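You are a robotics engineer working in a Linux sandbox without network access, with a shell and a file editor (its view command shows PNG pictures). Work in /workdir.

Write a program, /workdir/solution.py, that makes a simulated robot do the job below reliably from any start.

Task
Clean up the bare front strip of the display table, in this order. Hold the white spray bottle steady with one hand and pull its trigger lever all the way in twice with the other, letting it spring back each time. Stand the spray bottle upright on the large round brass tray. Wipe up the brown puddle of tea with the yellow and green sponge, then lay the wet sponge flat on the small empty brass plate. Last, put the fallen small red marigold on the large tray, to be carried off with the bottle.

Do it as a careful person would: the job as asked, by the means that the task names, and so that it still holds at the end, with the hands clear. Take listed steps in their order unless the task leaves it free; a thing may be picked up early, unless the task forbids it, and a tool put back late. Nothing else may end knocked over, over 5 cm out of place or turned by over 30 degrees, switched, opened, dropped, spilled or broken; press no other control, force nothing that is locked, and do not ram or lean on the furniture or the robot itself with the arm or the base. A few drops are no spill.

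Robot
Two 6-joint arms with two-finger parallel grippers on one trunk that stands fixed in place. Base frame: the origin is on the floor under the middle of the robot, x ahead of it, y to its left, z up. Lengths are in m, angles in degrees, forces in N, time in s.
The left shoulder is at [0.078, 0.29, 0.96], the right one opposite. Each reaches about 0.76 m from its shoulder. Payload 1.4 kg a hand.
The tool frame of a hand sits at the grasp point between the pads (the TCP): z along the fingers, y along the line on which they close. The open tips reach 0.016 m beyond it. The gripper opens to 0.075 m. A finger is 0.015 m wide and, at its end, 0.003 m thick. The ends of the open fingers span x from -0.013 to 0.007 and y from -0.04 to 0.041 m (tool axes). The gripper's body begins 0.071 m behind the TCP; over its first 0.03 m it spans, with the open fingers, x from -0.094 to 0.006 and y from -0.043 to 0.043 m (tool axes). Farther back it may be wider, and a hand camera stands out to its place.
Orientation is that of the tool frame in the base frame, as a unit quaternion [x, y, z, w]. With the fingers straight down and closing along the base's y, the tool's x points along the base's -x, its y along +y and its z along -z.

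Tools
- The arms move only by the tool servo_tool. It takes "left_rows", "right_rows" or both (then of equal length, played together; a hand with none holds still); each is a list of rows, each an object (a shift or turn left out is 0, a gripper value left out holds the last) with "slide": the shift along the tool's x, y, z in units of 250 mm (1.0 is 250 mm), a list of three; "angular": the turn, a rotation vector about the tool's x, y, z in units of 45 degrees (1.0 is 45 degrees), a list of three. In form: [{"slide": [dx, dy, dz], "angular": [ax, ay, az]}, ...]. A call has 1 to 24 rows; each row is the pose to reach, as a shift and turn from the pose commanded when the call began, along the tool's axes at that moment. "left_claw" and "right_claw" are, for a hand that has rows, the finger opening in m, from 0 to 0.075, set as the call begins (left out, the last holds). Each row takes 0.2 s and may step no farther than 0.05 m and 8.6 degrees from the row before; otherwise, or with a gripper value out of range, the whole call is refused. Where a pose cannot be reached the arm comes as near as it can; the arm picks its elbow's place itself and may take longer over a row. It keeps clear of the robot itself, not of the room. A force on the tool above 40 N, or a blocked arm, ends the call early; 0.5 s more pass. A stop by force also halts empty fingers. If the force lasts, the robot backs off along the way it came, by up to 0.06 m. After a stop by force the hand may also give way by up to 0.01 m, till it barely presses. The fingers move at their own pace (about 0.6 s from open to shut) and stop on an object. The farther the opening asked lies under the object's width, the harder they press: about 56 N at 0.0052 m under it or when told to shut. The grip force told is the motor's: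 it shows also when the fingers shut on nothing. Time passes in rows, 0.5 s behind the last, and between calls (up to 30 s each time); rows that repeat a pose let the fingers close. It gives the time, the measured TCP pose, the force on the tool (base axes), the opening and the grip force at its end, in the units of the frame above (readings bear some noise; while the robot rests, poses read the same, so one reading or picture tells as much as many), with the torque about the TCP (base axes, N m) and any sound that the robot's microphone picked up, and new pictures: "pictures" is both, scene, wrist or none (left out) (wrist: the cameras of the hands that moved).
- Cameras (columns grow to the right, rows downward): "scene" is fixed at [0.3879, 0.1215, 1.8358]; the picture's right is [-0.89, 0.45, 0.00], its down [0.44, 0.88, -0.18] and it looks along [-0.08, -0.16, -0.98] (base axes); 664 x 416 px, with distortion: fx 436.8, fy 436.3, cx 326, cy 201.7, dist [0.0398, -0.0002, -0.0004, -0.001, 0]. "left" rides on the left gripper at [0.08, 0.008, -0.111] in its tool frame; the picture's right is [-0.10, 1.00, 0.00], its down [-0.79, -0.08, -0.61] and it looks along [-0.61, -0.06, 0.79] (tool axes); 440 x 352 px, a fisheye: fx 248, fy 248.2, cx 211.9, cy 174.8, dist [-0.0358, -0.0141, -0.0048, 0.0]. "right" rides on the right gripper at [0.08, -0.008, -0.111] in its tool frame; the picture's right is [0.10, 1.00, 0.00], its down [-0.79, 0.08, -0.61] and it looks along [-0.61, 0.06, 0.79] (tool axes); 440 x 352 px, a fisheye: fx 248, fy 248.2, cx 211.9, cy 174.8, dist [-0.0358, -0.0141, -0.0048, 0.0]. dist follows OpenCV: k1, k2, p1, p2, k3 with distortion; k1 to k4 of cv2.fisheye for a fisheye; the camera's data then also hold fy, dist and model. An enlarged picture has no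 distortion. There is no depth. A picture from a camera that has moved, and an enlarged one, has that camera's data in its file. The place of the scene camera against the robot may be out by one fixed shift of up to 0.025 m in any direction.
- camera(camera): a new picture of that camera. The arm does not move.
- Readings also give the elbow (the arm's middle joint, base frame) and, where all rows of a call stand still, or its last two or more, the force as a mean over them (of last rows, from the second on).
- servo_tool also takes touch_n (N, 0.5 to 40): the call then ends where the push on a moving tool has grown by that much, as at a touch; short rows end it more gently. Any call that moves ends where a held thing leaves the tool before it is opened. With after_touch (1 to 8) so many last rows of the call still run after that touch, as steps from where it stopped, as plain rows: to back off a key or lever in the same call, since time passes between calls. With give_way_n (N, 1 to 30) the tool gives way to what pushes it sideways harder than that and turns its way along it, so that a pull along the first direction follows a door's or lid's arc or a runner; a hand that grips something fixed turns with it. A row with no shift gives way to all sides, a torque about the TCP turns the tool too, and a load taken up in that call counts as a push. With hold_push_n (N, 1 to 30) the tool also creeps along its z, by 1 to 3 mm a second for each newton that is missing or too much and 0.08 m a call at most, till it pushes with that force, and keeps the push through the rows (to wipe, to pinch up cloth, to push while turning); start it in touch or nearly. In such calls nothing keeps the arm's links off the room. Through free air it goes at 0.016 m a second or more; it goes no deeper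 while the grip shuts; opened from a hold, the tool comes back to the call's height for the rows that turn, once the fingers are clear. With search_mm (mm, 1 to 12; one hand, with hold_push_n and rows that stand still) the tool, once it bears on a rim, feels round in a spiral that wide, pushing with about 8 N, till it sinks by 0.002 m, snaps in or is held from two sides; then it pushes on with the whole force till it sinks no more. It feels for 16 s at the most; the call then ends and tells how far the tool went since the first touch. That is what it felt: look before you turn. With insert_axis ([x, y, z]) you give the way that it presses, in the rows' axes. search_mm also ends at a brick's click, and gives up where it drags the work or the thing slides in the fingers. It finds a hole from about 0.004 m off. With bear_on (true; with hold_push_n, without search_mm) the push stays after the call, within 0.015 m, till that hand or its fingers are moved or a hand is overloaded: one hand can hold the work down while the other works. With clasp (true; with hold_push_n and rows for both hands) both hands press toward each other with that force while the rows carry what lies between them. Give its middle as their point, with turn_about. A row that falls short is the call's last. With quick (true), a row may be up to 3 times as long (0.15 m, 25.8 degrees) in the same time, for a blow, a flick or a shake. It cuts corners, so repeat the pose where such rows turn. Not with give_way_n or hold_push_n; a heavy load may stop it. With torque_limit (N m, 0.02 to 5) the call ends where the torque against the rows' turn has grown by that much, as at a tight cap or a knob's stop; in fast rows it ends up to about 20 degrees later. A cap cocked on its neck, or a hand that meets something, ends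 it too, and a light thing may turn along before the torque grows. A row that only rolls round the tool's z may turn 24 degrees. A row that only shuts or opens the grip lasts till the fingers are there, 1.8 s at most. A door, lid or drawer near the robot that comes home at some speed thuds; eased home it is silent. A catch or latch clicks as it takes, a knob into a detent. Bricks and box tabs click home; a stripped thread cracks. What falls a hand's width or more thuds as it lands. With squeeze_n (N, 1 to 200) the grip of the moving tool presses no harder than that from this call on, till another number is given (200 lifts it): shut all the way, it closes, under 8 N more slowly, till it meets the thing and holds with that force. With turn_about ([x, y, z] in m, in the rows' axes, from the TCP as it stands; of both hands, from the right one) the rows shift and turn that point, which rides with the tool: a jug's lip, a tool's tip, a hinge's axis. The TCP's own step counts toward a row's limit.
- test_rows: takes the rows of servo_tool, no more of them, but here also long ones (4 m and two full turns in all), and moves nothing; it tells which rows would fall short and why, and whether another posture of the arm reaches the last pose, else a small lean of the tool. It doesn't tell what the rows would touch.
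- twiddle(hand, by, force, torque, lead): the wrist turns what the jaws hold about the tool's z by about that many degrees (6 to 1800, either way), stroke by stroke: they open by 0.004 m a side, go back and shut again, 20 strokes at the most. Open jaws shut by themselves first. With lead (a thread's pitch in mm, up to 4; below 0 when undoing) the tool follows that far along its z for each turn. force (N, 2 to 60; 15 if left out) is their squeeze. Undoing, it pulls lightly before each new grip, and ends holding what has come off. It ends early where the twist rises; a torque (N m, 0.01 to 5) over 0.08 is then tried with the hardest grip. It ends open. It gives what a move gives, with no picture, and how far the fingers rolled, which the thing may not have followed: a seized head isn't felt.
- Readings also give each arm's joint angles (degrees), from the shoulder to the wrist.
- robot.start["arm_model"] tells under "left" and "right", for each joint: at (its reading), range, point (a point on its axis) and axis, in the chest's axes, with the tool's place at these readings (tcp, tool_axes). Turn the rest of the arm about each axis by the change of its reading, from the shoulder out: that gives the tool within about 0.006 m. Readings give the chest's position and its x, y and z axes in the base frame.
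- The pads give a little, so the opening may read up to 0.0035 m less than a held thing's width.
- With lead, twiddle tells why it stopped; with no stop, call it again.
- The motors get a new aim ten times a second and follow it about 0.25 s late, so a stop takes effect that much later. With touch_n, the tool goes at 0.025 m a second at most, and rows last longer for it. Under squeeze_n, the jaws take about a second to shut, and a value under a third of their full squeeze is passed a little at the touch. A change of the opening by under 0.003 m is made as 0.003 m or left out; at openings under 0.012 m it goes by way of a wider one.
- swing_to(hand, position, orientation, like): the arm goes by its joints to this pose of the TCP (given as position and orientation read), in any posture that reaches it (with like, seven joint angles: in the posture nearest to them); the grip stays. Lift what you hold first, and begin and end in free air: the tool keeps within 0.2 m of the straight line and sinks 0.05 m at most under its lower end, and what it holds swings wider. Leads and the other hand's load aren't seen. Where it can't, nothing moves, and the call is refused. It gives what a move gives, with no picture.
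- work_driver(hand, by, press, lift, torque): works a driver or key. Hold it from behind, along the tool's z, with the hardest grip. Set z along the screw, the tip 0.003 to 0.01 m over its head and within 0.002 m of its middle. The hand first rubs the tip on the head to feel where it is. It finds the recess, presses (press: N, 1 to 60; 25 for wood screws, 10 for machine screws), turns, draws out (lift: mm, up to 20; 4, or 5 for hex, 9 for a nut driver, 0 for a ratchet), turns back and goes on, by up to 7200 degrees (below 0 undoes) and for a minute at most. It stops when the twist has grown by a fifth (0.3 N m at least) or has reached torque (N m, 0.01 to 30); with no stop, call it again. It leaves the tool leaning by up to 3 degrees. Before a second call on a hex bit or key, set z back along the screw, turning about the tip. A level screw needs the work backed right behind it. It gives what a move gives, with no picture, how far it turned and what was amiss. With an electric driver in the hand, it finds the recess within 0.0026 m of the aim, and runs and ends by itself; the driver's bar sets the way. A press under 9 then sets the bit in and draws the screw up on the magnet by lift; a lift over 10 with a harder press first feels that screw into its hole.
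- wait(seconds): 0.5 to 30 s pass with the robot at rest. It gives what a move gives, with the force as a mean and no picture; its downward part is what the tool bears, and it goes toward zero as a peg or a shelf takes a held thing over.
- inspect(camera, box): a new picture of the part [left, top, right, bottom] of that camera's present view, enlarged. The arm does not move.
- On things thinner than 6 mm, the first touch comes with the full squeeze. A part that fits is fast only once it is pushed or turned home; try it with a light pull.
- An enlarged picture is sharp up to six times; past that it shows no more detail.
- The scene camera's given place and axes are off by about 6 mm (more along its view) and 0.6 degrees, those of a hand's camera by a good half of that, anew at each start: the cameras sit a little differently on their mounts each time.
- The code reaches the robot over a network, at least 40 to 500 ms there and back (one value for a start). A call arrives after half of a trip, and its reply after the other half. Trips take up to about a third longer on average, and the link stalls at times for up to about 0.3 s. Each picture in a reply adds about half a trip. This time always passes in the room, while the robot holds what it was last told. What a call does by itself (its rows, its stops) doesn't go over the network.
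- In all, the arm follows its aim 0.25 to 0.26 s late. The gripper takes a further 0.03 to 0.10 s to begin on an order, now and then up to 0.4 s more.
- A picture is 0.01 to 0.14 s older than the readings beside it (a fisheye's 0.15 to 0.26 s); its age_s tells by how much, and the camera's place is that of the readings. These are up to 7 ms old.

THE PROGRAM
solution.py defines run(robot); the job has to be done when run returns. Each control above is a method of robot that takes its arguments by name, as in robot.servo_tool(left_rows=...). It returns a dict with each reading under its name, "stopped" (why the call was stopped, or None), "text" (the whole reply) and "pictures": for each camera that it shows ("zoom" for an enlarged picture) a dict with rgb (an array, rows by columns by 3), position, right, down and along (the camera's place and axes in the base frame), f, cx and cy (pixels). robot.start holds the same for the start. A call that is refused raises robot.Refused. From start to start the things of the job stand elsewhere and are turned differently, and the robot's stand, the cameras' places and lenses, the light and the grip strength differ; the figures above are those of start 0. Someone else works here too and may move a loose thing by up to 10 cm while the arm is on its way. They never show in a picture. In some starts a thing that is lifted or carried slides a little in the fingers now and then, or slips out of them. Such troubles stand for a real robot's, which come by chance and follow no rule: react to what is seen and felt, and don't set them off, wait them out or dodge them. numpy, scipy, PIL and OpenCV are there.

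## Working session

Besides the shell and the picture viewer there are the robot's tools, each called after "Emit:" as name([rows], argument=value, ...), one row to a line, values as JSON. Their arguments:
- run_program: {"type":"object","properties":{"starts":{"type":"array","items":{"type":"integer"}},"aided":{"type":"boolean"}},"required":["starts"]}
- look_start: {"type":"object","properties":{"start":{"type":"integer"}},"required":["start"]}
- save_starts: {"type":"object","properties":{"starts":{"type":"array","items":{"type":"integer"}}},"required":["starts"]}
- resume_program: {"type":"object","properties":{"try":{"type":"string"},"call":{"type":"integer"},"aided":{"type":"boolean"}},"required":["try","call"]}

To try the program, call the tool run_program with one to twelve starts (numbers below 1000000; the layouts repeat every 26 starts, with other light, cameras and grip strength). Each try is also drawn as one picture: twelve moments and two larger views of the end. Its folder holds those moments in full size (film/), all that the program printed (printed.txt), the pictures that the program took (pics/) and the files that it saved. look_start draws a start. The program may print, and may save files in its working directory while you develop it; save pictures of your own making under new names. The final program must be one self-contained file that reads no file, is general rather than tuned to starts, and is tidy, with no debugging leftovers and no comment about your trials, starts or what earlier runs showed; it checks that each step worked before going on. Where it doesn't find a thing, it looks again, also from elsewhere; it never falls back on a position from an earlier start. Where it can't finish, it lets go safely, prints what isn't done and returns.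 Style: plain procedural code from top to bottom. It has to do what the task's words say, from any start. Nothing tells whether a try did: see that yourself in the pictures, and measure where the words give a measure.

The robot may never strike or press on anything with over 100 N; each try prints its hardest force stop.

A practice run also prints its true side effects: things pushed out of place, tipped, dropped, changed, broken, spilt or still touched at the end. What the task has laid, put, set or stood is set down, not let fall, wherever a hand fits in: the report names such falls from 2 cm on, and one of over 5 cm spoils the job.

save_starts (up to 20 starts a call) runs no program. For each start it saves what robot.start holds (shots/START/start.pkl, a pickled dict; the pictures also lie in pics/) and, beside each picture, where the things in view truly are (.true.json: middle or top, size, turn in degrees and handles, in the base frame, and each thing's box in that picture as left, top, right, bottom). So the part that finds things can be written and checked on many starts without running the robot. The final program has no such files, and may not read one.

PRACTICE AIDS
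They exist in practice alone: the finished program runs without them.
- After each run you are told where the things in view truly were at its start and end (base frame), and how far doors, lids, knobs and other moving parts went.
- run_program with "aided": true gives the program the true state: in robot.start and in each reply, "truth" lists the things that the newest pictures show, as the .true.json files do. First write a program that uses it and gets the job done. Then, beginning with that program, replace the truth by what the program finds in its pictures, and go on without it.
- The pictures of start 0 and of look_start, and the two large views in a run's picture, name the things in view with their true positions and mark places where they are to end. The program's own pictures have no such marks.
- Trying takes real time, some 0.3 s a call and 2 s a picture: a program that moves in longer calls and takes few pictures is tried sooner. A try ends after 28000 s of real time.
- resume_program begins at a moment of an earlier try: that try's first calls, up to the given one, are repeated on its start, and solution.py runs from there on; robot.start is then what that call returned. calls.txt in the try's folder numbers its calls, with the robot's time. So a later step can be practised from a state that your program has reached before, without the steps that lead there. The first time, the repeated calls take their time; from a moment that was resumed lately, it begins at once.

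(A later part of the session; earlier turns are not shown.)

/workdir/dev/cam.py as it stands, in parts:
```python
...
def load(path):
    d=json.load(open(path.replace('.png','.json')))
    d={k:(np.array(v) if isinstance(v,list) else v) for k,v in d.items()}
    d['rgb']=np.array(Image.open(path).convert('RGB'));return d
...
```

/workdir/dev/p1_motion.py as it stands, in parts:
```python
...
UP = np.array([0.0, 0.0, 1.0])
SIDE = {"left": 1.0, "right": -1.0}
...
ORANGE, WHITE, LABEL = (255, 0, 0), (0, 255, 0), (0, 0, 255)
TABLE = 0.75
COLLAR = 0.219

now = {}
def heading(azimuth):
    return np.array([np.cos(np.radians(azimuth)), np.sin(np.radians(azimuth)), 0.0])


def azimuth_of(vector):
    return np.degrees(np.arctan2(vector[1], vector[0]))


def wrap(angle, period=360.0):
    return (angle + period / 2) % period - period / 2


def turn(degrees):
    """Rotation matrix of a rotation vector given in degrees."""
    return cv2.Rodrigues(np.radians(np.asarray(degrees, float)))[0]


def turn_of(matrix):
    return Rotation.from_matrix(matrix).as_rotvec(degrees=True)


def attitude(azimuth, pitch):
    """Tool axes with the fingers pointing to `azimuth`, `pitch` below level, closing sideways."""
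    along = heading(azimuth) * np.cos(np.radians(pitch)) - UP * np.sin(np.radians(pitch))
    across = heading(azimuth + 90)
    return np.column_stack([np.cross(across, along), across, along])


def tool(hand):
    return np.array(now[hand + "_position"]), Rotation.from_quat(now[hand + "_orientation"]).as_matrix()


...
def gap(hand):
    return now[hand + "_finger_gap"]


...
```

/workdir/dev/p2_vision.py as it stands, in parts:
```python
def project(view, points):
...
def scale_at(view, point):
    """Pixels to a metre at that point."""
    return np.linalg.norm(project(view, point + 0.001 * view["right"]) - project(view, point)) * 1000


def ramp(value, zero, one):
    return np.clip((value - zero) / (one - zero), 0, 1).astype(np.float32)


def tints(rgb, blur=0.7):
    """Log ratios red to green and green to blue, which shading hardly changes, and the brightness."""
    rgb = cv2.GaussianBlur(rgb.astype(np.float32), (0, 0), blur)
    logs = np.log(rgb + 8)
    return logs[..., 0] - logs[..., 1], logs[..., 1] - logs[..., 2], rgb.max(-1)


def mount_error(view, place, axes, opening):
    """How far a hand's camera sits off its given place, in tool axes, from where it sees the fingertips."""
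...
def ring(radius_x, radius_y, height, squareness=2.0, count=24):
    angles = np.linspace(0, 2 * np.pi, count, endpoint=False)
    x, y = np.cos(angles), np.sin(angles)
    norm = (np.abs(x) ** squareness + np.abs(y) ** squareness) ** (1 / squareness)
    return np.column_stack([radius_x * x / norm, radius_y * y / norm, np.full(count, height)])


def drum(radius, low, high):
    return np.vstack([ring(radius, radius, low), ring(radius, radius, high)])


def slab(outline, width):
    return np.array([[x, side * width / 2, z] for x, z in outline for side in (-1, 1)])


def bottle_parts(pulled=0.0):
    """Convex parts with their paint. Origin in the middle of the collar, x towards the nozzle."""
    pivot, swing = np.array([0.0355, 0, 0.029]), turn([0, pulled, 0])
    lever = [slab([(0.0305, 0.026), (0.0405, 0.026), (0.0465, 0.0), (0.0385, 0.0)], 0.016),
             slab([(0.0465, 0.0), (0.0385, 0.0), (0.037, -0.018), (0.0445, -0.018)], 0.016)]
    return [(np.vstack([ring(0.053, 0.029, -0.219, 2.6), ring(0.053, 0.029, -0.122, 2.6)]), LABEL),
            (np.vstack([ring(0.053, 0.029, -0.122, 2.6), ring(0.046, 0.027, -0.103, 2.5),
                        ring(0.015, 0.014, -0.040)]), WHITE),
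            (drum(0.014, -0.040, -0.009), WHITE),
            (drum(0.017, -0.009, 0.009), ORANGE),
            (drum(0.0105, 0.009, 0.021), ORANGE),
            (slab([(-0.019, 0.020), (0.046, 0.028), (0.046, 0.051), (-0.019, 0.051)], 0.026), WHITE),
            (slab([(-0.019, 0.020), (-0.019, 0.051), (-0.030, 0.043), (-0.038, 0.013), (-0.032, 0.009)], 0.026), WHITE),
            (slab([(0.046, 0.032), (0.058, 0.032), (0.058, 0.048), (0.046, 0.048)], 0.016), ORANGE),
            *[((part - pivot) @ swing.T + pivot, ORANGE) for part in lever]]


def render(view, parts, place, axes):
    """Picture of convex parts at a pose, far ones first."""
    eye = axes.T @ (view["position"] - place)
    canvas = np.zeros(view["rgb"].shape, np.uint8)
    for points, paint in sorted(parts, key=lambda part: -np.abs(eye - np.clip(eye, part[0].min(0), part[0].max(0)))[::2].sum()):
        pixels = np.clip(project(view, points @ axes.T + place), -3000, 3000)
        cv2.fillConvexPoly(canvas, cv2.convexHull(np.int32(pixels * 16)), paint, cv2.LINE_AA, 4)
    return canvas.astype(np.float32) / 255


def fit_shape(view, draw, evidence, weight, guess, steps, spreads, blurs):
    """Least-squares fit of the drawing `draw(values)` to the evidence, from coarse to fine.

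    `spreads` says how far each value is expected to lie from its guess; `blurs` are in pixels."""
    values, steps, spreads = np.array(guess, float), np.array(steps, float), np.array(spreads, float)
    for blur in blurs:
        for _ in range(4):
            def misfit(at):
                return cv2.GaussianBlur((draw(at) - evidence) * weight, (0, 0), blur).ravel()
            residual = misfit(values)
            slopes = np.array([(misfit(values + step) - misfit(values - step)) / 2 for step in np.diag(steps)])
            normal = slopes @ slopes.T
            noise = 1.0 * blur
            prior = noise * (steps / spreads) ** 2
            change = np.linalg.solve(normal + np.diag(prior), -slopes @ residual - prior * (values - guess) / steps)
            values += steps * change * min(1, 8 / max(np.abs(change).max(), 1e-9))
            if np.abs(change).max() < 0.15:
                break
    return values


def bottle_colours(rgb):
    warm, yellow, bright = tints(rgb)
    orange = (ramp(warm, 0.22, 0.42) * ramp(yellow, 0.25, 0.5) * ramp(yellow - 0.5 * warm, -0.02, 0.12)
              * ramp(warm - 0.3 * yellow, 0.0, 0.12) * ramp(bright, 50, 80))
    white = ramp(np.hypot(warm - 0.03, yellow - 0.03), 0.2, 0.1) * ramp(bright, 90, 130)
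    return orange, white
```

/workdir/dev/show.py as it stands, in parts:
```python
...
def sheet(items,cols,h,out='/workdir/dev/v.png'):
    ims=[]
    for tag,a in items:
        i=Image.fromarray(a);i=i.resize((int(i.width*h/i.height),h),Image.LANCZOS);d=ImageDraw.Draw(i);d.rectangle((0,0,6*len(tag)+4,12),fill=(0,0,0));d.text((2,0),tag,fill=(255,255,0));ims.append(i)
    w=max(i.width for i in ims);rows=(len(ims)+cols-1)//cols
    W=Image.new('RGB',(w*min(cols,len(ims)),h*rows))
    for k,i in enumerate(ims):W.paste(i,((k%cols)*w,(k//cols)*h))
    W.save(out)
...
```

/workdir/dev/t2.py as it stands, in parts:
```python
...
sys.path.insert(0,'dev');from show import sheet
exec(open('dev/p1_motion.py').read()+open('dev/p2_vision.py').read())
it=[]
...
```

View /workdir/dev/v.png

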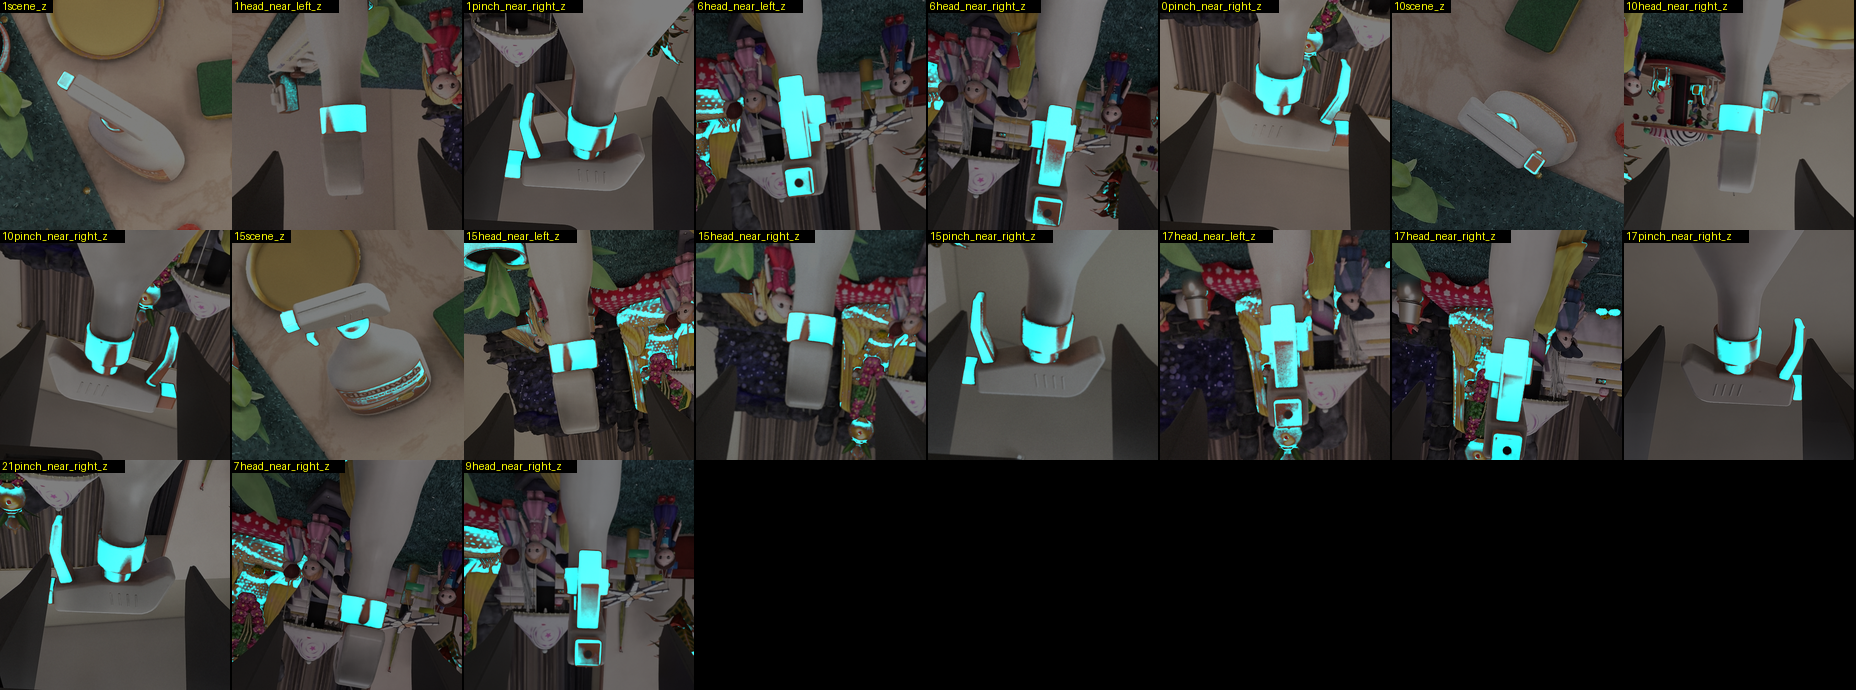

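```bash
cd /workdir; python3 - <<'E'
s=open('dev/p2_vision.py').read()
i=s.index('def bottle_colours')
s=s[:i]+'''def bottle_colours(rgb):
    """How surely each pixel is the bottle's orange, and its white."""
    red, green, blue = cv2.split(cv2.GaussianBlur(rgb.astype(np.float32), (0, 0), 0.8))
    hue = (green - blue) / np.maximum(red - blue, 1)
    orange = (ramp((red - blue) / (red + 8), 0.33, 0.47) * ramp(hue, 0.2, 0.3) * ramp(hue, 0.62, 0.52)
              * ramp(red, 60, 90))
    warm, yellow, bright = tints(rgb)
    return orange, ramp(np.hypot(warm - 0.02, yellow - 0.02), 0.16, 0.08) * ramp(bright, 90, 130)


def crop(view, points, margin, longest=200):
    """The part of a view round some points, shrunk if it is large."""
    pixels = project(view, points)
    left, top = np.maximum(pixels.min(0) - margin, 0).astype(int)
    right, bottom = np.maximum(pixels.max(0) + margin, 0).astype(int)
    rgb = view["rgb"][top:bottom, left:right]
    if min(rgb.shape[:2]) < 12:
        return None
    factor = min(1.0, longest / max(rgb.shape))
    return dict(view, rgb=cv2.resize(rgb, None, fx=factor, fy=factor, interpolation=cv2.INTER_AREA),
                f=view["f"] * factor, fy=view.get("fy", view["f"]) * factor,
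                cx=(view["cx"] - left + 0.5) * factor - 0.5, cy=(view["cy"] - top + 0.5) * factor - 0.5)


def slide_template(pairs):
    """Best total match of (evidence, template) pairs of one size, and the pixel shift that gives it."""
    rows, columns = pairs[0][0].shape
    size = (2 * rows, 2 * columns)
    score = np.fft.irfft2(sum(np.fft.rfft2(evidence, size) * np.conj(np.fft.rfft2(template, size))
                              for evidence, template in pairs), size)
    row, column = np.unravel_index(score.argmax(), size)
    return score.max(), np.array([wrap(column, size[1]), wrap(row, size[0])])


def halo(mask, width):
    size = 2 * max(1, int(width)) + 1
    return cv2.dilate(mask, np.ones((size, size))) - mask


def bottle_match(view, place, axes, pulled=0.0):
    """Overlap of the model's orange with the picture's, and the white share of its white, each 0 to 1."""
    orange, white = bottle_colours(view["rgb"])
    drawn = render(view, bottle_parts(pulled), place, axes)
    shown = (drawn[..., 0] * orange).sum()
    spilt = (halo(drawn[..., 0], 0.003 * scale_at(view, place)) * orange * (1 - drawn[..., 2])).sum()
    return shown / (drawn[..., 0].sum() + spilt + 1), (drawn[..., 1] * white).sum() / (drawn[..., 1].sum() + 1)


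def fit_bottle(view, place, yaw, spreads, pulled=0.0):
    """Refine the collar's place, the bottle's axes and the lever's angle from a near guess."""
    parts = bottle_parts()
    orange_points = np.vstack([points for points, paint in parts if paint == ORANGE])
    view = crop(view, orange_points @ turn(UP * yaw).T + place, 0.014 * scale_at(view, place))
    if view is None:
        return None
    sharp = scale_at(view, place) * 0.001
    lean_axes = np.column_stack([view["right"], view["along"]])

    def pose(values):
        return values[:3], turn(lean_axes @ values[4:6]) @ turn(UP * values[3]), values[6]

    def draw(values):
        at, axes, angle = pose(values)
        return render(view, bottle_parts(angle), at, axes)[..., 0]

    label = render(view, parts, place, turn(UP * yaw))[..., 2]
    weight = 1 - label - halo(label, 4 * sharp)
    values = fit_shape(view, draw, bottle_colours(view["rgb"])[0], weight, [*place, yaw, 0, 0, pulled],
                       [0.001, 0.001, 0.001, 2, 2, 2, 2], spreads, np.maximum(0.8, sharp * np.array([3, 1.5, 0.7])))
    at, axes, angle = pose(values)
    return dict(place=at, axes=axes, yaw=values[3], pulled=angle, match=bottle_match(view, at, axes, angle))


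def bottle_from_hand(view, place, yaw, pulled=0.0, lever_spread=0.05):
    """The bottle as a hand's camera sees it, searched for round where it is expected."""
    small = crop(view, place[None], 1000, 150)
    orange, white = bottle_colours(small["rgb"])
    best = (-np.inf, place)
    for factor in (0.87, 0.93, 1.0, 1.07, 1.15):
        at = view["position"] + (place - view["position"]) * factor
        drawn = render(small, bottle_parts(pulled), at, turn(UP * yaw))
        near = np.float32(render(small, [(drum(0.06, -0.05, 0.06), WHITE)], at, np.eye(3))[..., 1])
        rim = halo(drawn[..., 0], 0.004 * scale_at(small, at))
        score, shift = slide_template([(2 * orange - 1, drawn[..., 0] - 0.4 * rim),
                                       (white - 1, 0.3 * drawn[..., 1] * near)])
        score = (score - 0.4 * rim.sum()) / (drawn[..., 0].sum() + 1)
        depth = (at - view["position"]) @ view["along"]
        if score > best[0]:
            best = (score, at + (shift[0] * view["right"] + shift[1] * view["down"]) * depth / small["f"])
    return fit_bottle(view, best[1], yaw, [0.02, 0.02, 0.02, 3, 3, 3, lever_spread], pulled)


def flatten(view, corner, size, height, cell):
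    """The view as seen from straight above on a level plane: rows run along x, columns along y."""
    x, y = np.meshgrid(*[corner[k] + cell * np.arange(int(size[k] / cell)) for k in (0, 1)], indexing="ij")
    pixels = project(view, np.dstack([x, y, np.full_like(x, height)])).astype(np.float32)
    return cv2.remap(view["rgb"], pixels[..., 0], pixels[..., 1], cv2.INTER_LINEAR), x, y


def patch(inside, cell, half):
    """Template from a test on offsets along x and y."""
    offsets = cell * np.arange(-int(half / cell), int(half / cell) + 1)
    return np.float32(inside(*np.meshgrid(offsets, offsets, indexing="ij")))


def mean_over(evidence, template):
    return cv2.filter2D(evidence, -1, template / template.sum(), borderType=cv2.BORDER_CONSTANT)


def find_strip(view):
    """The x at which the cloth begins, and the bare top's tints."""
    rgb, x, _ = flatten(view, (0.25, -0.5), (0.65, 1.0), TABLE, 0.004)
    warm, yellow, bright = tints(rgb, 1.5)
    cloth = np.float32((warm < -0.2) & (yellow < 0.15)).mean(1)
    edge = x[np.argmax(cloth > 0.35), 0]
    bare = (x > edge - STRIP + 0.02) & (x < edge - 0.02) & (bright > 0.8 * np.percentile(bright[x < edge], 75))
    return dict(edge=edge, warm=np.median(warm[bare]), yellow=np.median(yellow[bare]))


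def strip_map(view, strip, height, cell=0.002):
    return flatten(view, (strip["edge"] - STRIP - 0.06, -0.7), (STRIP + 0.18, 1.4), height, cell)


def bottle_from_above(view, strip):
    """Places and yaws at which a white head with an orange nozzle shows, the likeliest first."""
    rgb, x, y = strip_map(view, strip, TABLE + COLLAR + 0.049)
    orange, white = bottle_colours(rgb)
    scores = []
    yaws = np.arange(0, 360, 10)
    for yaw in yaws:
        def box(back, front, side):
            def inside(dx, dy):
                ahead = dx * heading(yaw)[0] + dy * heading(yaw)[1]
                return (ahead > back) & (ahead < front) & (np.abs(dy * heading(yaw)[0] - dx * heading(yaw)[1]) < side)
            return patch(inside, 0.002, 0.075)
        scores.append(mean_over(white, box(-0.03, 0.043, 0.011)) * mean_over(orange, box(0.047, 0.057, 0.007)))
    best, which = np.max(scores, 0), np.argmax(scores, 0)
    peaks = np.argwhere((best == ndimage.maximum_filter(best, 9)) & (best > 0.1))
    found = []
    for row, column in sorted(peaks, key=lambda peak: -best[tuple(peak)])[:12]:
        place, yaw = np.array([x[row, column], y[row, column], TABLE + COLLAR]), yaws[which[row, column]]
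        near = crop(view, place[None], 0.2 * scale_at(view, place), 400)
        found.append((np.prod(bottle_match(near, place, turn(UP * yaw))) + 0.3 * best[row, column], place, yaw))
    return [entry[1:] for entry in sorted(found, key=lambda entry: -entry[0])]
'''
open('dev/p2_vision.py','w').write(s)
s=open('dev/p1_motion.py').read()
s=s.replace("TABLE = 0.75\n","TABLE = 0.75\nSTRIP = 0.26\n")
open('dev/p1_motion.py','w').write(s)
E
cat > dev/h.py <<'E'
import pickle,glob,sys,re,json,time
sys.path.insert(0,'/workdir/dev');from show import sheet
exec(open('/workdir/dev/p1_motion.py').read()+open('/workdir/dev/p2_vision.py').read())
np.set_printoptions(precision=2,suppress=True,linewidth=200)
def truth(s):
    T={}
    for c in ('scene','left','right'):
        for t in json.load(open(f'/workdir/shots/{s%26 if s>=40 else s}/pics/000_{c}.true.json'))['things']: T.setdefault(t['name'],t)
    return T
def overlay(view,parts,place,axes):
    d=render(view,parts,place,axes);im=view['rgb'].copy()
    for ch,col in((1,(0,255,0)),(0,(0,255,255))):
        cs,_=cv2.findContours(np.uint8(d[...,ch]>0.5),cv2.RETR_LIST,cv2.CHAIN_APPROX_NONE);cv2.drawContours(im,cs,-1,col,1)
    return im
E
cat > dev/t3.py <<'E'
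exec(open('dev/h.py').read())
it=[]
for f in sorted(glob.glob('runs/00[67]*/data.pkl')):
    s=int(f.split('start')[1].split('/')[0]);T=truth(s);b=np.r_[T['spray bottle']['centre'][:2],TABLE+COLLAR];yaw=T['spray bottle']['yaw']+180;b-=0.0025*heading(yaw)
    S=pickle.load(open(f'shots/{s}/start.pkl','rb'));now.update(S);mount={h:mount_error(S['pictures'][h],*tool(h),gap(h)) for h in SIDE}
    for d in pickle.load(open(f,'rb')):
        if re.search('(head|pinch).*_z',d['tag']):
            h=d['tag'].split('_')[2];now.update(d['now']);v=dict(d['pictures']['zoom']);v['position']=v['position']+tool(h)[1]@mount[h]
            t=time.time();r=bottle_from_hand(v,b,yaw,lever_spread=5)
            A=attitude(azimuth_of(tool(h)[1][:,2]),0)
            print(s,d['tag'],((r['place']-b)@A*1000).round(1),round(wrap(r['yaw']-yaw),1),turn_of(r['axes']@turn(-UP*r['yaw']))@A,round(r['pulled'],1),np.array(r['match']),round(time.time()-t,1))
            if 'near' in d['tag']:it.append((f'{s}'+d['tag'],overlay(v,bottle_parts(r['pulled']),r['place'],r['axes'])))
sheet(it[:15],5,380)
E
python3 dev/t3.py
```

```text
1 head_far_left_z [-9.4 -1.3 10.1] 3.7 [-0.18 -1.76  1.38] -0.0 [0.96 0.83] 0.2
1 head_near_left_z [-8.7 -3.4  9.2] 3.6 [-0.21 -2.03  1.64] -0.1 [0.95 0.77] 0.3
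1 pinch_far_left_z [-9.2 -0.9  3. ] 0.4 [ 0.75 -6.45 -1.94] -3.8 [0.84 0.74] 0.3
1 pinch_near_left_z [-13.6   0.7  10. ] -6.5 [ 0.66 -3.79 -0.47] -4.7 [0.84 0.67] 0.3
1 pinch_far_right_z [-21.5   4.1   1.9] -1.7 [-1.79 -7.98  1.3 ] -3.2 [0.85 0.83] 0.3
1 pinch_near_right_z [-22.5   5.4   2.8] -0.4 [-1.94 -9.12  1.36] -5.0 [0.81 0.8 ] 0.3
6 head_far_left_z [ 10.6 -12.5   5.9] 4.1 [ 2.23  4.2  -6.92] -1.8 [0.91 0.87] 0.3
6 head_near_left_z [ 2.2 -4.4  1. ] 2.9 [ 0.79  5.34 -4.55] 1.1 [0.86 0.55] 0.3
6 pinch_far_left_z [-25.3 -10.6  22.1] -10.5 [  0.47 -17.95   1.59] -8.8 [0.77 0.85] 0.3
6 pinch_near_left_z [-28.1 -10.2  18.5] 0.4 [ 2.97 -9.1  -2.76] -6.2 [0.61 0.81] 0.4
6 head_far_right_z [-12.6   5.9   4.2] 1.1 [-0.37  3.34  2.61] 5.1 [0.84 0.63] 0.3
6 head_near_right_z [-13.    6.8   2.8] 1.0 [-0.65  1.63  3.37] 3.5 [0.8  0.41] 0.3
0 pinch_far_left_z [-19.4  -3.    3.2] 2.2 [ 3.8  -8.23 -4.01] -8.7 [0.77 0.85] 0.3
0 pinch_near_left_z [-25.2  -1.8   5. ] -3.1 [ 2.77 -8.64 -2.37] -6.1 [0.58 0.76] 0.3
0 pinch_far_right_z [12.3 -1.3 15.5] 5.2 [ 0.64 -1.01 -0.94] -1.6 [0.81 0.76] 0.4
0 pinch_near_right_z [ 6.1  0.6 20.3] 2.6 [-0.06 -5.18 -0.63] -5.5 [0.82 0.73] 0.3
10 pinch_far_left_z [-5.8 -0.9  3. ] 5.8 [ 3.97 -5.7  -4.41] -5.2 [0.83 0.84] 0.3
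10 pinch_near_left_z [-11.8  -0.9   9.1] 3.3 [ 3.05 -7.76 -2.93] -5.8 [0.66 0.81] 0.3
10 head_far_right_z [-3.7  0.7  8.5] -0.7 [-0.23 -0.9   0.79] 0.0 [0.94 0.96] 0.2
10 head_near_right_z [-4.1  3.1  6.7] -2.6 [-0.12 -1.6  -0.02] 0.0 [0.91 0.96] 0.3
10 pinch_far_right_z [-8.6 -0.6  6.2] 1.6 [-3.44 -5.66  3.82] -2.6 [0.85 0.83] 0.3
10 pinch_near_right_z [-15.1   0.1  10.3] 5.5 [-1.85 -6.62  1.53] -6.2 [0.77 0.76] 0.3
15 head_far_left_z [-8.3 -5.7  2.5] 4.9 [ 0.77 -1.41 -2.91] 0.0 [0.95 0.81] 0.2
15 head_near_left_z [-7.8 -4.8  3.4] 0.1 [ 0.6  -0.77 -2.36] 0.0 [0.95 0.86] 0.3
15 head_far_right_z [4.3 1.6 7.3] -1.3 [-0.24  0.29  1.15] 0.0 [0.93 0.94] 0.2
15 head_near_right_z [3.  2.1 7.6] -3.6 [-0.33  0.07  1.49] 0.0 [0.93 0.9 ] 0.3
15 pinch_far_right_z [-4.8  2.9 13.6] -3.9 [-2.43 -8.91  1.95] -5.6 [0.8  0.87] 0.3
15 pinch_near_right_z [-8.1  2.1 12.1] -1.6 [-1.48 -7.34  1.05] -7.4 [0.81 0.78] 0.3
17 head_far_left_z [1.6 6.7 1.6] 1.3 [-0.48  3.79  0.76] -0.9 [0.85 0.37] 0.3
17 head_near_left_z [ 3.2  3.3 -0.6] -0.8 [-1.08  8.57  1.64] 6.8 [0.8  0.39] 0.3
17 head_far_right_z [-15.8   3.9 -10.7] -2.1 [-0.2   1.41  1.33] -3.2 [0.81 0.49] 0.3
17 head_near_right_z [-14.9   4.3  -6.7] -2.2 [-0.8   2.95  4.55] 6.3 [0.79 0.47] 0.3
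17 pinch_far_right_z [-15.1   3.5  27.1] 6.5 [ 2.17 -8.9  -3.97] -5.0 [0.82 0.84] 0.3
17 pinch_near_right_z [-22.9   6.   26.6] -0.7 [ 0.93 -9.39 -2.44] -8.8 [0.74 0.76] 0.3
21 pinch_far_left_z [-4.2  1.7 16.4] -4.1 [-0.55 -8.89  1.65] -5.7 [0.86 0.83] 0.3
21 pinch_near_left_z [-7.6 -1.4 13.8] -7.8 [-1.   -4.82  1.9 ] -5.3 [0.82 0.78] 0.3
21 pinch_far_right_z [ 7.8 -0.7 19.3] -3.5 [-1.3  -6.63  0.85] -4.3 [0.85 0.86] 0.3
21 pinch_near_right_z [ 0.2  0.  23.3] -3.4 [-1.05 -6.51  0.53] -7.7 [0.73 0.85] 0.3
7 pinch_far_left_z [-17.1  -4.   21.4] 10.4 [  4.39 -16.95  -3.32] -9.2 [0.8  0.88] 0.3
7 pinch_near_left_z [-16.   -4.5  16. ] 2.5 [  2.08 -10.41  -1.34] -8.1 [0.78 0.8 ] 0.3
7 head_far_right_z [-25.7  13.7   6.6] -0.7 [-1.6  -3.58  5.84] 0.0 [0.89 0.95] 0.3
7 head_near_right_z [-21.9  11.7   4.4] 0.7 [-1.68 -4.9   5.61] 0.0 [0.88 0.92] 0.3
9 pinch_far_left_z [-3.3  5.7 17.3] -4.9 [  2.58 -18.31  -0.89] -7.6 [0.78 0.77] 0.3
9 pinch_near_left_z [-2.3  3.2 11.2] -3.3 [ 2.43 -5.48 -2.43] -4.6 [0.77 0.74] 0.3
9 head_far_right_z [-4.3  1.8  8.3] 2.2 [ 1.12  3.49 -3.53] 4.8 [0.87 0.7 ] 0.2
9 head_near_right_z [-4.3  2.1  6.5] 2.2 [ 1.02  3.71 -3.16] 4.9 [0.85 0.69] 0.3
```

View /workdir/dev/v.png

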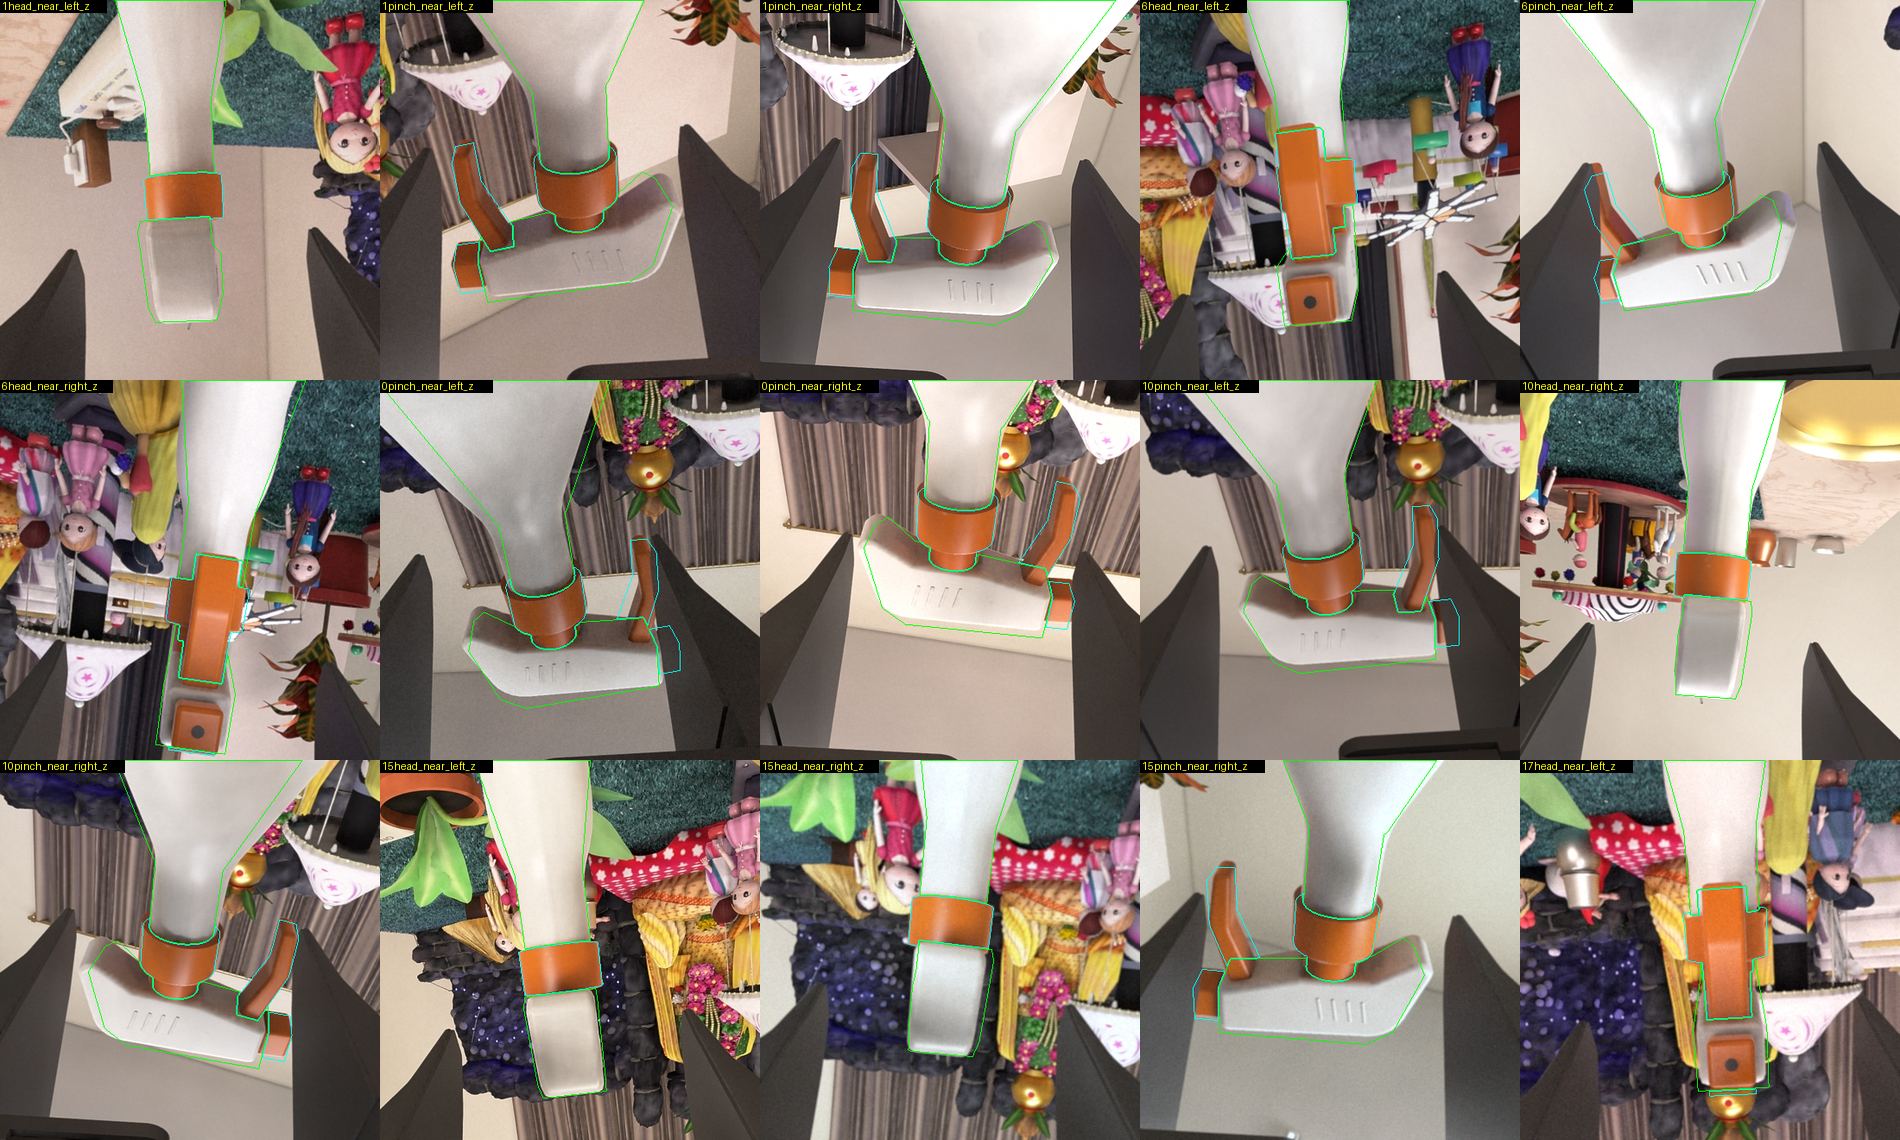

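```bash
cd /workdir; python3 - <<'E'
s=open('dev/p2_vision.py').read()
s=s.replace('''def fit_shape(view, draw,''','''def fingers_seen(view):
    """Where the camera's own fingers hide the view, 0 to 1."""
    if "hand" not in view:
        return np.zeros(view["rgb"].shape[:2], np.float32)
    place, axes, opening = view["hand"]
    blade = np.array([[0.008, -0.001, 0.017], [-0.003, -0.001, 0.017], [0.008, 0.004, 0.017], [-0.065, -0.001, -0.05],
                      [0.011, -0.001, -0.055], [0.011, 0.03, -0.055], [-0.06, 0.03, -0.055]]) + [0, opening / 2, 0]
    return render(view, [(blade, WHITE), (blade * [1, -1, 1], WHITE)], place, axes)[..., 1]


def fit_shape(draw,''')
s=s.replace("fit_shape(view, draw, bottle","fit_shape(draw, bottle")
s=s.replace("weight = 1 - label - halo(label, 4 * sharp)","weight = (1 - label - halo(label, 4 * sharp)) * (1 - fingers_seen(view))")
s=s.replace('''    drawn = render(view, bottle_parts(pulled), place, axes)
    shown''','''    drawn = render(view, bottle_parts(pulled), place, axes) * (1 - fingers_seen(view))[..., None]
    shown''')
open('dev/p2_vision.py','w').write(s)
E
sed -i "s/v\['position'\]=v\['position'\]+tool(h)\[1\]@mount\[h\]/v['position']=v['position']+tool(h)[1]@mount[h];v['hand']=(*tool(h),gap(h))/" dev/t3.py
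cat > dev/calib.py <<'E'
exec(open('dev/h.py').read())
np.set_printoptions(precision=4,suppress=True,linewidth=200)
names='ch sr under0 under1 tailz nu0 nu1 nz0 nz1 nw lw t0 t1 m0 m1 mz b0 b1 bz neck'.split()
p0=np.array([.009,.0105,.020,.028,.009,.046,.058,.032,.048,.016,.015,.0325,.0405,.040,.047,0.0,.039,.045,-.019,.014])
P=p0.copy()
def mk(p,pulled=0):
    ch,sr,u0,u1,tz,nu0,nu1,nz0,nz1,nw,lw,t0,t1,m0,m1,mz,b0,b1,bz,nk=p
    pivot, swing = np.array([0.0355, 0, 0.029]), turn([0, pulled, 0])
    tz0=u0+(u1-u0)*.85
    lever=[slab([(t0,tz0),(t1,tz0),(m1,mz),(m0,mz)],lw),slab([(m1,mz),(m0,mz),(b0,bz),(b1,bz)],lw)]
    return [(np.vstack([ring(0.053, 0.029, -0.219, 2.6), ring(0.053, 0.029, -0.122, 2.6)]), LABEL),
            (np.vstack([ring(0.053, 0.029, -0.122, 2.6), ring(0.046, 0.027, -0.103, 2.5),ring(0.015, 0.014, -0.040)]), WHITE),
            (drum(nk, -0.040, -ch), WHITE),(drum(0.017, -ch, ch), ORANGE),(drum(sr, ch, u0+.002), ORANGE),
            (slab([(-0.019, u0), (nu0, u1), (nu0, 0.051), (-0.019, 0.051)], 0.024), WHITE),
            (slab([(-0.019, u0), (-0.019, 0.051), (-0.031, 0.043), (-0.040, tz+.003), (-0.035, tz)], 0.024), WHITE),
            (slab([(nu0, nz0), (nu1, nz0), (nu1, nz1), (nu0, nz1)], nw), ORANGE),
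            *[((part - pivot) @ swing.T + pivot, ORANGE) for part in lever]]
bottle_parts=lambda pulled=0:mk(P,pulled)
V=[]
for f in sorted(glob.glob('runs/00[67]*/data.pkl')):
    s=int(f.split('start')[1].split('/')[0]);T=truth(s);b=np.r_[T['spray bottle']['centre'][:2],TABLE+COLLAR];yaw=T['spray bottle']['yaw']+180;b-=0.0025*heading(yaw)
    S=pickle.load(open(f'shots/{s}/start.pkl','rb'));now.update(S);mount={h:mount_error(S['pictures'][h],*tool(h),gap(h)) for h in SIDE}
    for d in pickle.load(open(f,'rb')):
        if re.search('(head|pinch).*_z|scene_z',d['tag']):
            now.update(d['now']);v=dict(d['pictures']['zoom'])
            if d['tag']!='scene_z':
                h=d['tag'].split('_')[2];v['position']=v['position']+tool(h)[1]@mount[h];v['hand']=(*tool(h),gap(h))
                r=bottle_from_hand(v,b,yaw)
                c=crop(v,np.vstack([p for p,k in bottle_parts() if k==ORANGE])@r['axes'].T+r['place'],20,300)
                V.append(dict(v=c,o=bottle_colours(c['rgb'])[0],w=1-fingers_seen(c),pl=r['place'],ax=r['axes'],tag=f'{s}'+d['tag'],b=b,yaw=yaw,A=attitude(azimuth_of(tool(h)[1][:,2]),0)))
for it in range(7):
    H=np.zeros((len(P),)*2);g=np.zeros(len(P));K=[];tot=0
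    for d in V:
        def res(dp,dx):
            return cv2.GaussianBlur((render(d['v'],mk(P+dp),d['pl']+dx[:3]*.0007,turn(dx[3:])@d['ax'])[...,0]-d['o'])*d['w'],(0,0),2.5 if it<3 else 1.2).ravel()
        r=res(0,np.zeros(6));tot+=r@r
        Jx=np.array([(res(0,e)-res(0,-e))/2 for e in np.eye(6)]);Jp=np.array([(res(e*.0004,np.zeros(6))-res(-e*.0004,np.zeros(6)))/2 for e in np.eye(len(P))])
        pr=np.diag([0,0,0,.3,.3,.3]);e0=np.r_[0,0,0,turn_of(d['ax']@turn(-UP*d['yaw']))]
        A=np.linalg.inv(Jx@Jx.T+pr+1e-3*np.eye(6));B=Jx@Jp.T;gx=Jx@r+pr@e0
        H+=Jp@Jp.T-B.T@A@B;g+=Jp@r-B.T@A@gx;K.append((A,B,gx))
    dp=-np.linalg.solve(H+3*np.eye(len(P)),g+3*(P-p0)/.0004);P+=dp*.0004
    for d,(A,B,gx) in zip(V,K):
        dx=-A@(gx+B@dp);d['pl']=d['pl']+dx[:3]*.0007;d['ax']=turn(dx[3:])@d['ax']
    print(it,round(tot))
print(dict(zip(names,P.round(4).tolist())))
np.set_printoptions(precision=1,suppress=True)
for k in('head','pinch'):
    E=np.array([np.r_[(d['pl']-d['b'])@d['A']*1000,turn_of(d['ax']@turn(-UP*d['yaw']))@d['A']] for d in V if k in d['tag']]);print(k,E.mean(0),E.std(0))
    F=np.array([(d['pl']-e['pl'])@d['A']*1000 for d,e in zip(V[1::2],V[::2]) if k in d['tag']]);print(' near-far',F.mean(0),F.std(0))
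sheet([(d['tag'],overlay(d['v'],mk(P),d['pl'],d['ax'])) for d in V[1::2][:10]],5,330)
E
time python3 dev/calib.py
```

```text
0 35944
1 47101
2 25155
3 33459
4 33279
5 34189
6 49910
{'ch': 0.0094, 'sr': 0.011, 'under0': 0.02, 'under1': 0.0297, 'tailz': 0.0086, 'nu0': 0.0456, 'nu1': 0.0595, 'nz0': 0.0332, 'nz1': 0.0474, 'nw': 0.0151, 'lw': 0.0134, 't0': 0.0342, 't1': 0.0413, 'm0': 0.0418, 'm1': 0.0486, 'mz': 0.0018, 'b0': 0.0402, 'b1': 0.0455, 'bz': -0.0181, 'neck': 0.0144}
head [-6.9  1.6  4.5 -0.5  0.5  0.3] [8.8 6.1 5.  1.3 2.  3.2]
 near-far [-0.3  0.6 -1.3] [2.6 3.1 1.4]
pinch [-6.6 -0.1  8.6  1.  -2.9 -0.8] [9.2 3.7 6.6 4.3 1.5 2.9]
 near-far [-1.6  0.2 -2. ] [1.5 1.5 2.2]
real	0m45.716s
user	0m53.115s
sys	0m0.805s
```

View /workdir/dev/v.png

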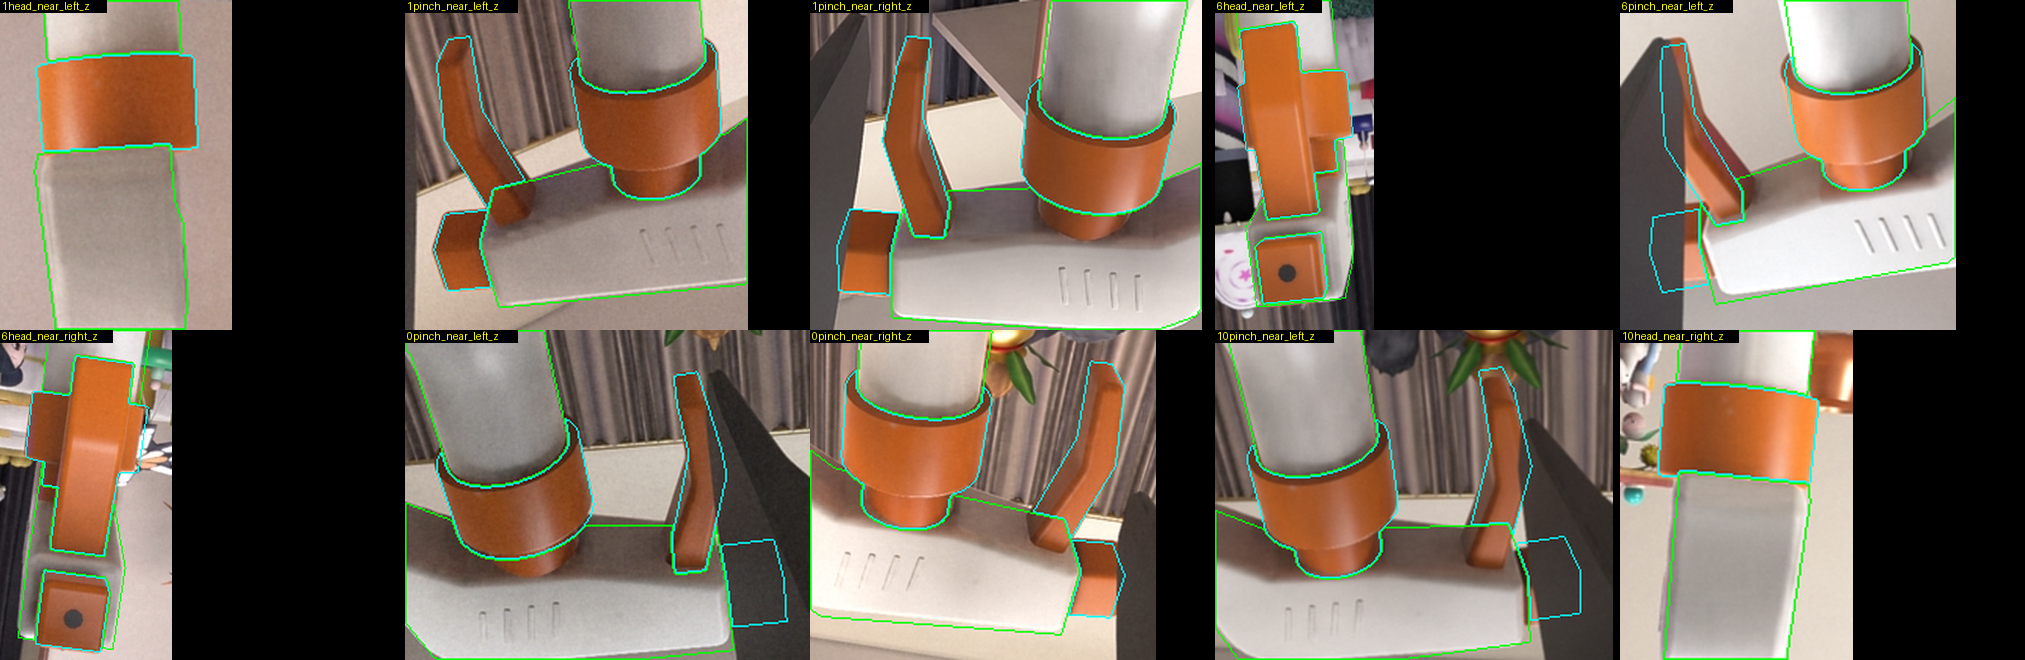

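```bash
cd /workdir; python3 - <<'E'
s=open('dev/p2_vision.py').read()
i=s.index('def bottle_parts');j=s.index('def fingers_seen')
s=s[:i]+'''def render(view, parts, place, axes):
    """Picture of convex parts at a pose, painted in their order."""
    canvas = np.zeros(view["rgb"].shape, np.uint8)
    for points, paint in parts:
        pixels = np.clip(project(view, points @ axes.T + place), -3000, 3000)
        cv2.fillConvexPoly(canvas, cv2.convexHull(np.int32(pixels * 16)), paint, cv2.LINE_AA, 4)
    return canvas.astype(np.float32) / 255


def render_bottle(view, place, axes, pulled=0.0):
    """The bottle, its origin in the middle of the collar and its x towards the nozzle."""
    ahead, _, above = axes.T @ (view["position"] - place)
    body = [(np.vstack([ring(0.053, 0.029, -COLLAR, 2.6), ring(0.053, 0.029, -0.122, 2.6)]), LABEL),
            (np.vstack([ring(0.053, 0.029, -0.122, 2.6), ring(0.046, 0.027, -0.103, 2.5),
                        ring(0.015, 0.014, -0.040)]), WHITE)]
    neck = [(drum(0.0144, -0.040, -0.0094), WHITE)]
    collar = [(drum(0.017, -0.0094, 0.0094), ORANGE), (drum(0.011, 0.0094, 0.022), ORANGE)]
    tail = [(slab([(-0.019, 0.020), (-0.019, 0.051), (-0.031, 0.043), (-0.040, 0.012), (-0.035, 0.009)], 0.024), WHITE)]
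    head = [(slab([(-0.019, 0.020), (0.0456, 0.029), (0.0456, 0.051), (-0.019, 0.051)], 0.024), WHITE)]
    nozzle = [(slab([(0.0456, 0.033), (0.059, 0.033), (0.059, 0.0475), (0.0456, 0.0475)], 0.015), ORANGE)]
    pivot = np.array([0.0365, 0, 0.029])
    lever = [((slab(outline, 0.0134) - pivot) @ turn([0, pulled, 0]).T + pivot, ORANGE)
             for outline in ([(0.0342, 0.028), (0.0413, 0.028), (0.0486, 0.002), (0.0418, 0.002)],
                             [(0.0486, 0.002), (0.0418, 0.002), (0.0402, -0.018), (0.0455, -0.018)])]
    column = neck + collar if above > -0.0094 else collar + neck
    middle = tail + column + lever if ahead > -0.019 else lever + column + tail
    top = head + nozzle if ahead > 0.0456 else nozzle + head
    return render(view, body + middle + top if above > 0.022 + 0.14 * ahead else body + top + middle, place, axes)


'''+s[j:]
s=s.replace("render(view, bottle_parts(pulled), place, axes)","render_bottle(view, place, axes, pulled)")
s=s.replace("render(view, bottle_parts(angle), at, axes)","render_bottle(view, at, axes, angle)")
s=s.replace("render(view, parts, place, turn(UP * yaw))","render_bottle(view, place, turn(UP * yaw))")
s=s.replace("render(small, bottle_parts(pulled), at, turn(UP * yaw))","render_bottle(small, at, turn(UP * yaw), pulled)")
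s=s.replace('''    parts = bottle_parts()
    orange_points = np.vstack([points for points, paint in parts if paint == ORANGE])
''','''    orange_points = slab([(-0.017, -0.018), (-0.017, 0.022), (0.059, -0.018), (0.059, 0.048)], 0.034)
''')
open('dev/p2_vision.py','w').write(s)
s=open('dev/h.py').read()
s=s.replace("def overlay(view,parts,place,axes):\n    d=render(view,parts,place,axes);","def overlay(view,d):\n    ")
open('dev/h.py','w').write(s)
s=open('dev/calib.py').read()
i=s.index('names=');j=s.index('V=[]')
s=s[:i]+'''import inspect as _i
src=open('dev/p2_vision.py').read();src=src[src.index('def render_bottle'):src.index('def fingers_seen')]
toks=['0.0094','0.0144','(0.011,','0.020)','(0.0456, 0.029','0.059','0.033','0.0475',' 0.015), O','0.0134','0.0342','0.0413','0.0486','0.0418','0.002)','0.0402','0.0455','-0.018','0.009)']
names=toks;p0=[]
for k,t in enumerate(toks):
    num=re.findall(r'-?0\\.\\d+',t)[-1];p0.append(float(num));assert t in src,t
    src=src.replace(t,t[::-1].replace(num[::-1],f'p[{k}]'[::-1],1)[::-1])
exec(src.replace('render_bottle(view, place, axes, pulled=0.0)','rb(view,p,place,axes,pulled=0.0)'))
p0=np.array(p0);P=p0.copy()
'''+s[j:]
s=s.replace("np.vstack([p for p,k in bottle_parts() if k==ORANGE])","slab([(-0.017, -0.018), (-0.017, 0.022), (0.059, -0.018), (0.059, 0.048)], 0.034)")
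s=s.replace("render(d['v'],mk(P+dp),","rb(d['v'],P+dp,").replace("overlay(d['v'],mk(P),d['pl'],d['ax'])","overlay(d['v'],rb(d['v'],P,d['pl'],d['ax']))")
open('dev/calib.py','w').write(s)
E
python3 dev/calib.py
```

```text
0 27280
1 26725
2 26655
3 35396
4 35224
5 35185
6 35177
{'0.0094': 0.0094, '0.0144': 0.0145, '(0.011,': 0.0109, '0.020)': 0.02, '(0.0456, 0.029': 0.0288, '0.059': 0.0597, '0.033': 0.0335, '0.0475': 0.0473, ' 0.015), O': 0.0156, '0.0134': 0.0135, '0.0342': 0.0346, '0.0413': 0.0416, '0.0486': 0.0489, '0.0418': 0.0421, '0.002)': 0.0024, '0.0402': 0.0405, '0.0455': 0.0453, '-0.018': -0.019, '0.009)': 0.0085}
head [-5.9  1.8  6.3 -0.6  2.3  0.2] [9.3 6.  4.  1.3 3.6 3.2]
 near-far [-0.8  0.6 -2. ] [2.4 3.2 2.1]
pinch [-6.9 -0.1  9.3  0.9 -3.2 -0.8] [9.1 3.7 6.7 3.5 1.3 2.7]
 near-far [-1.4  0.2 -2.3] [1.3 1.5 2.5]
```

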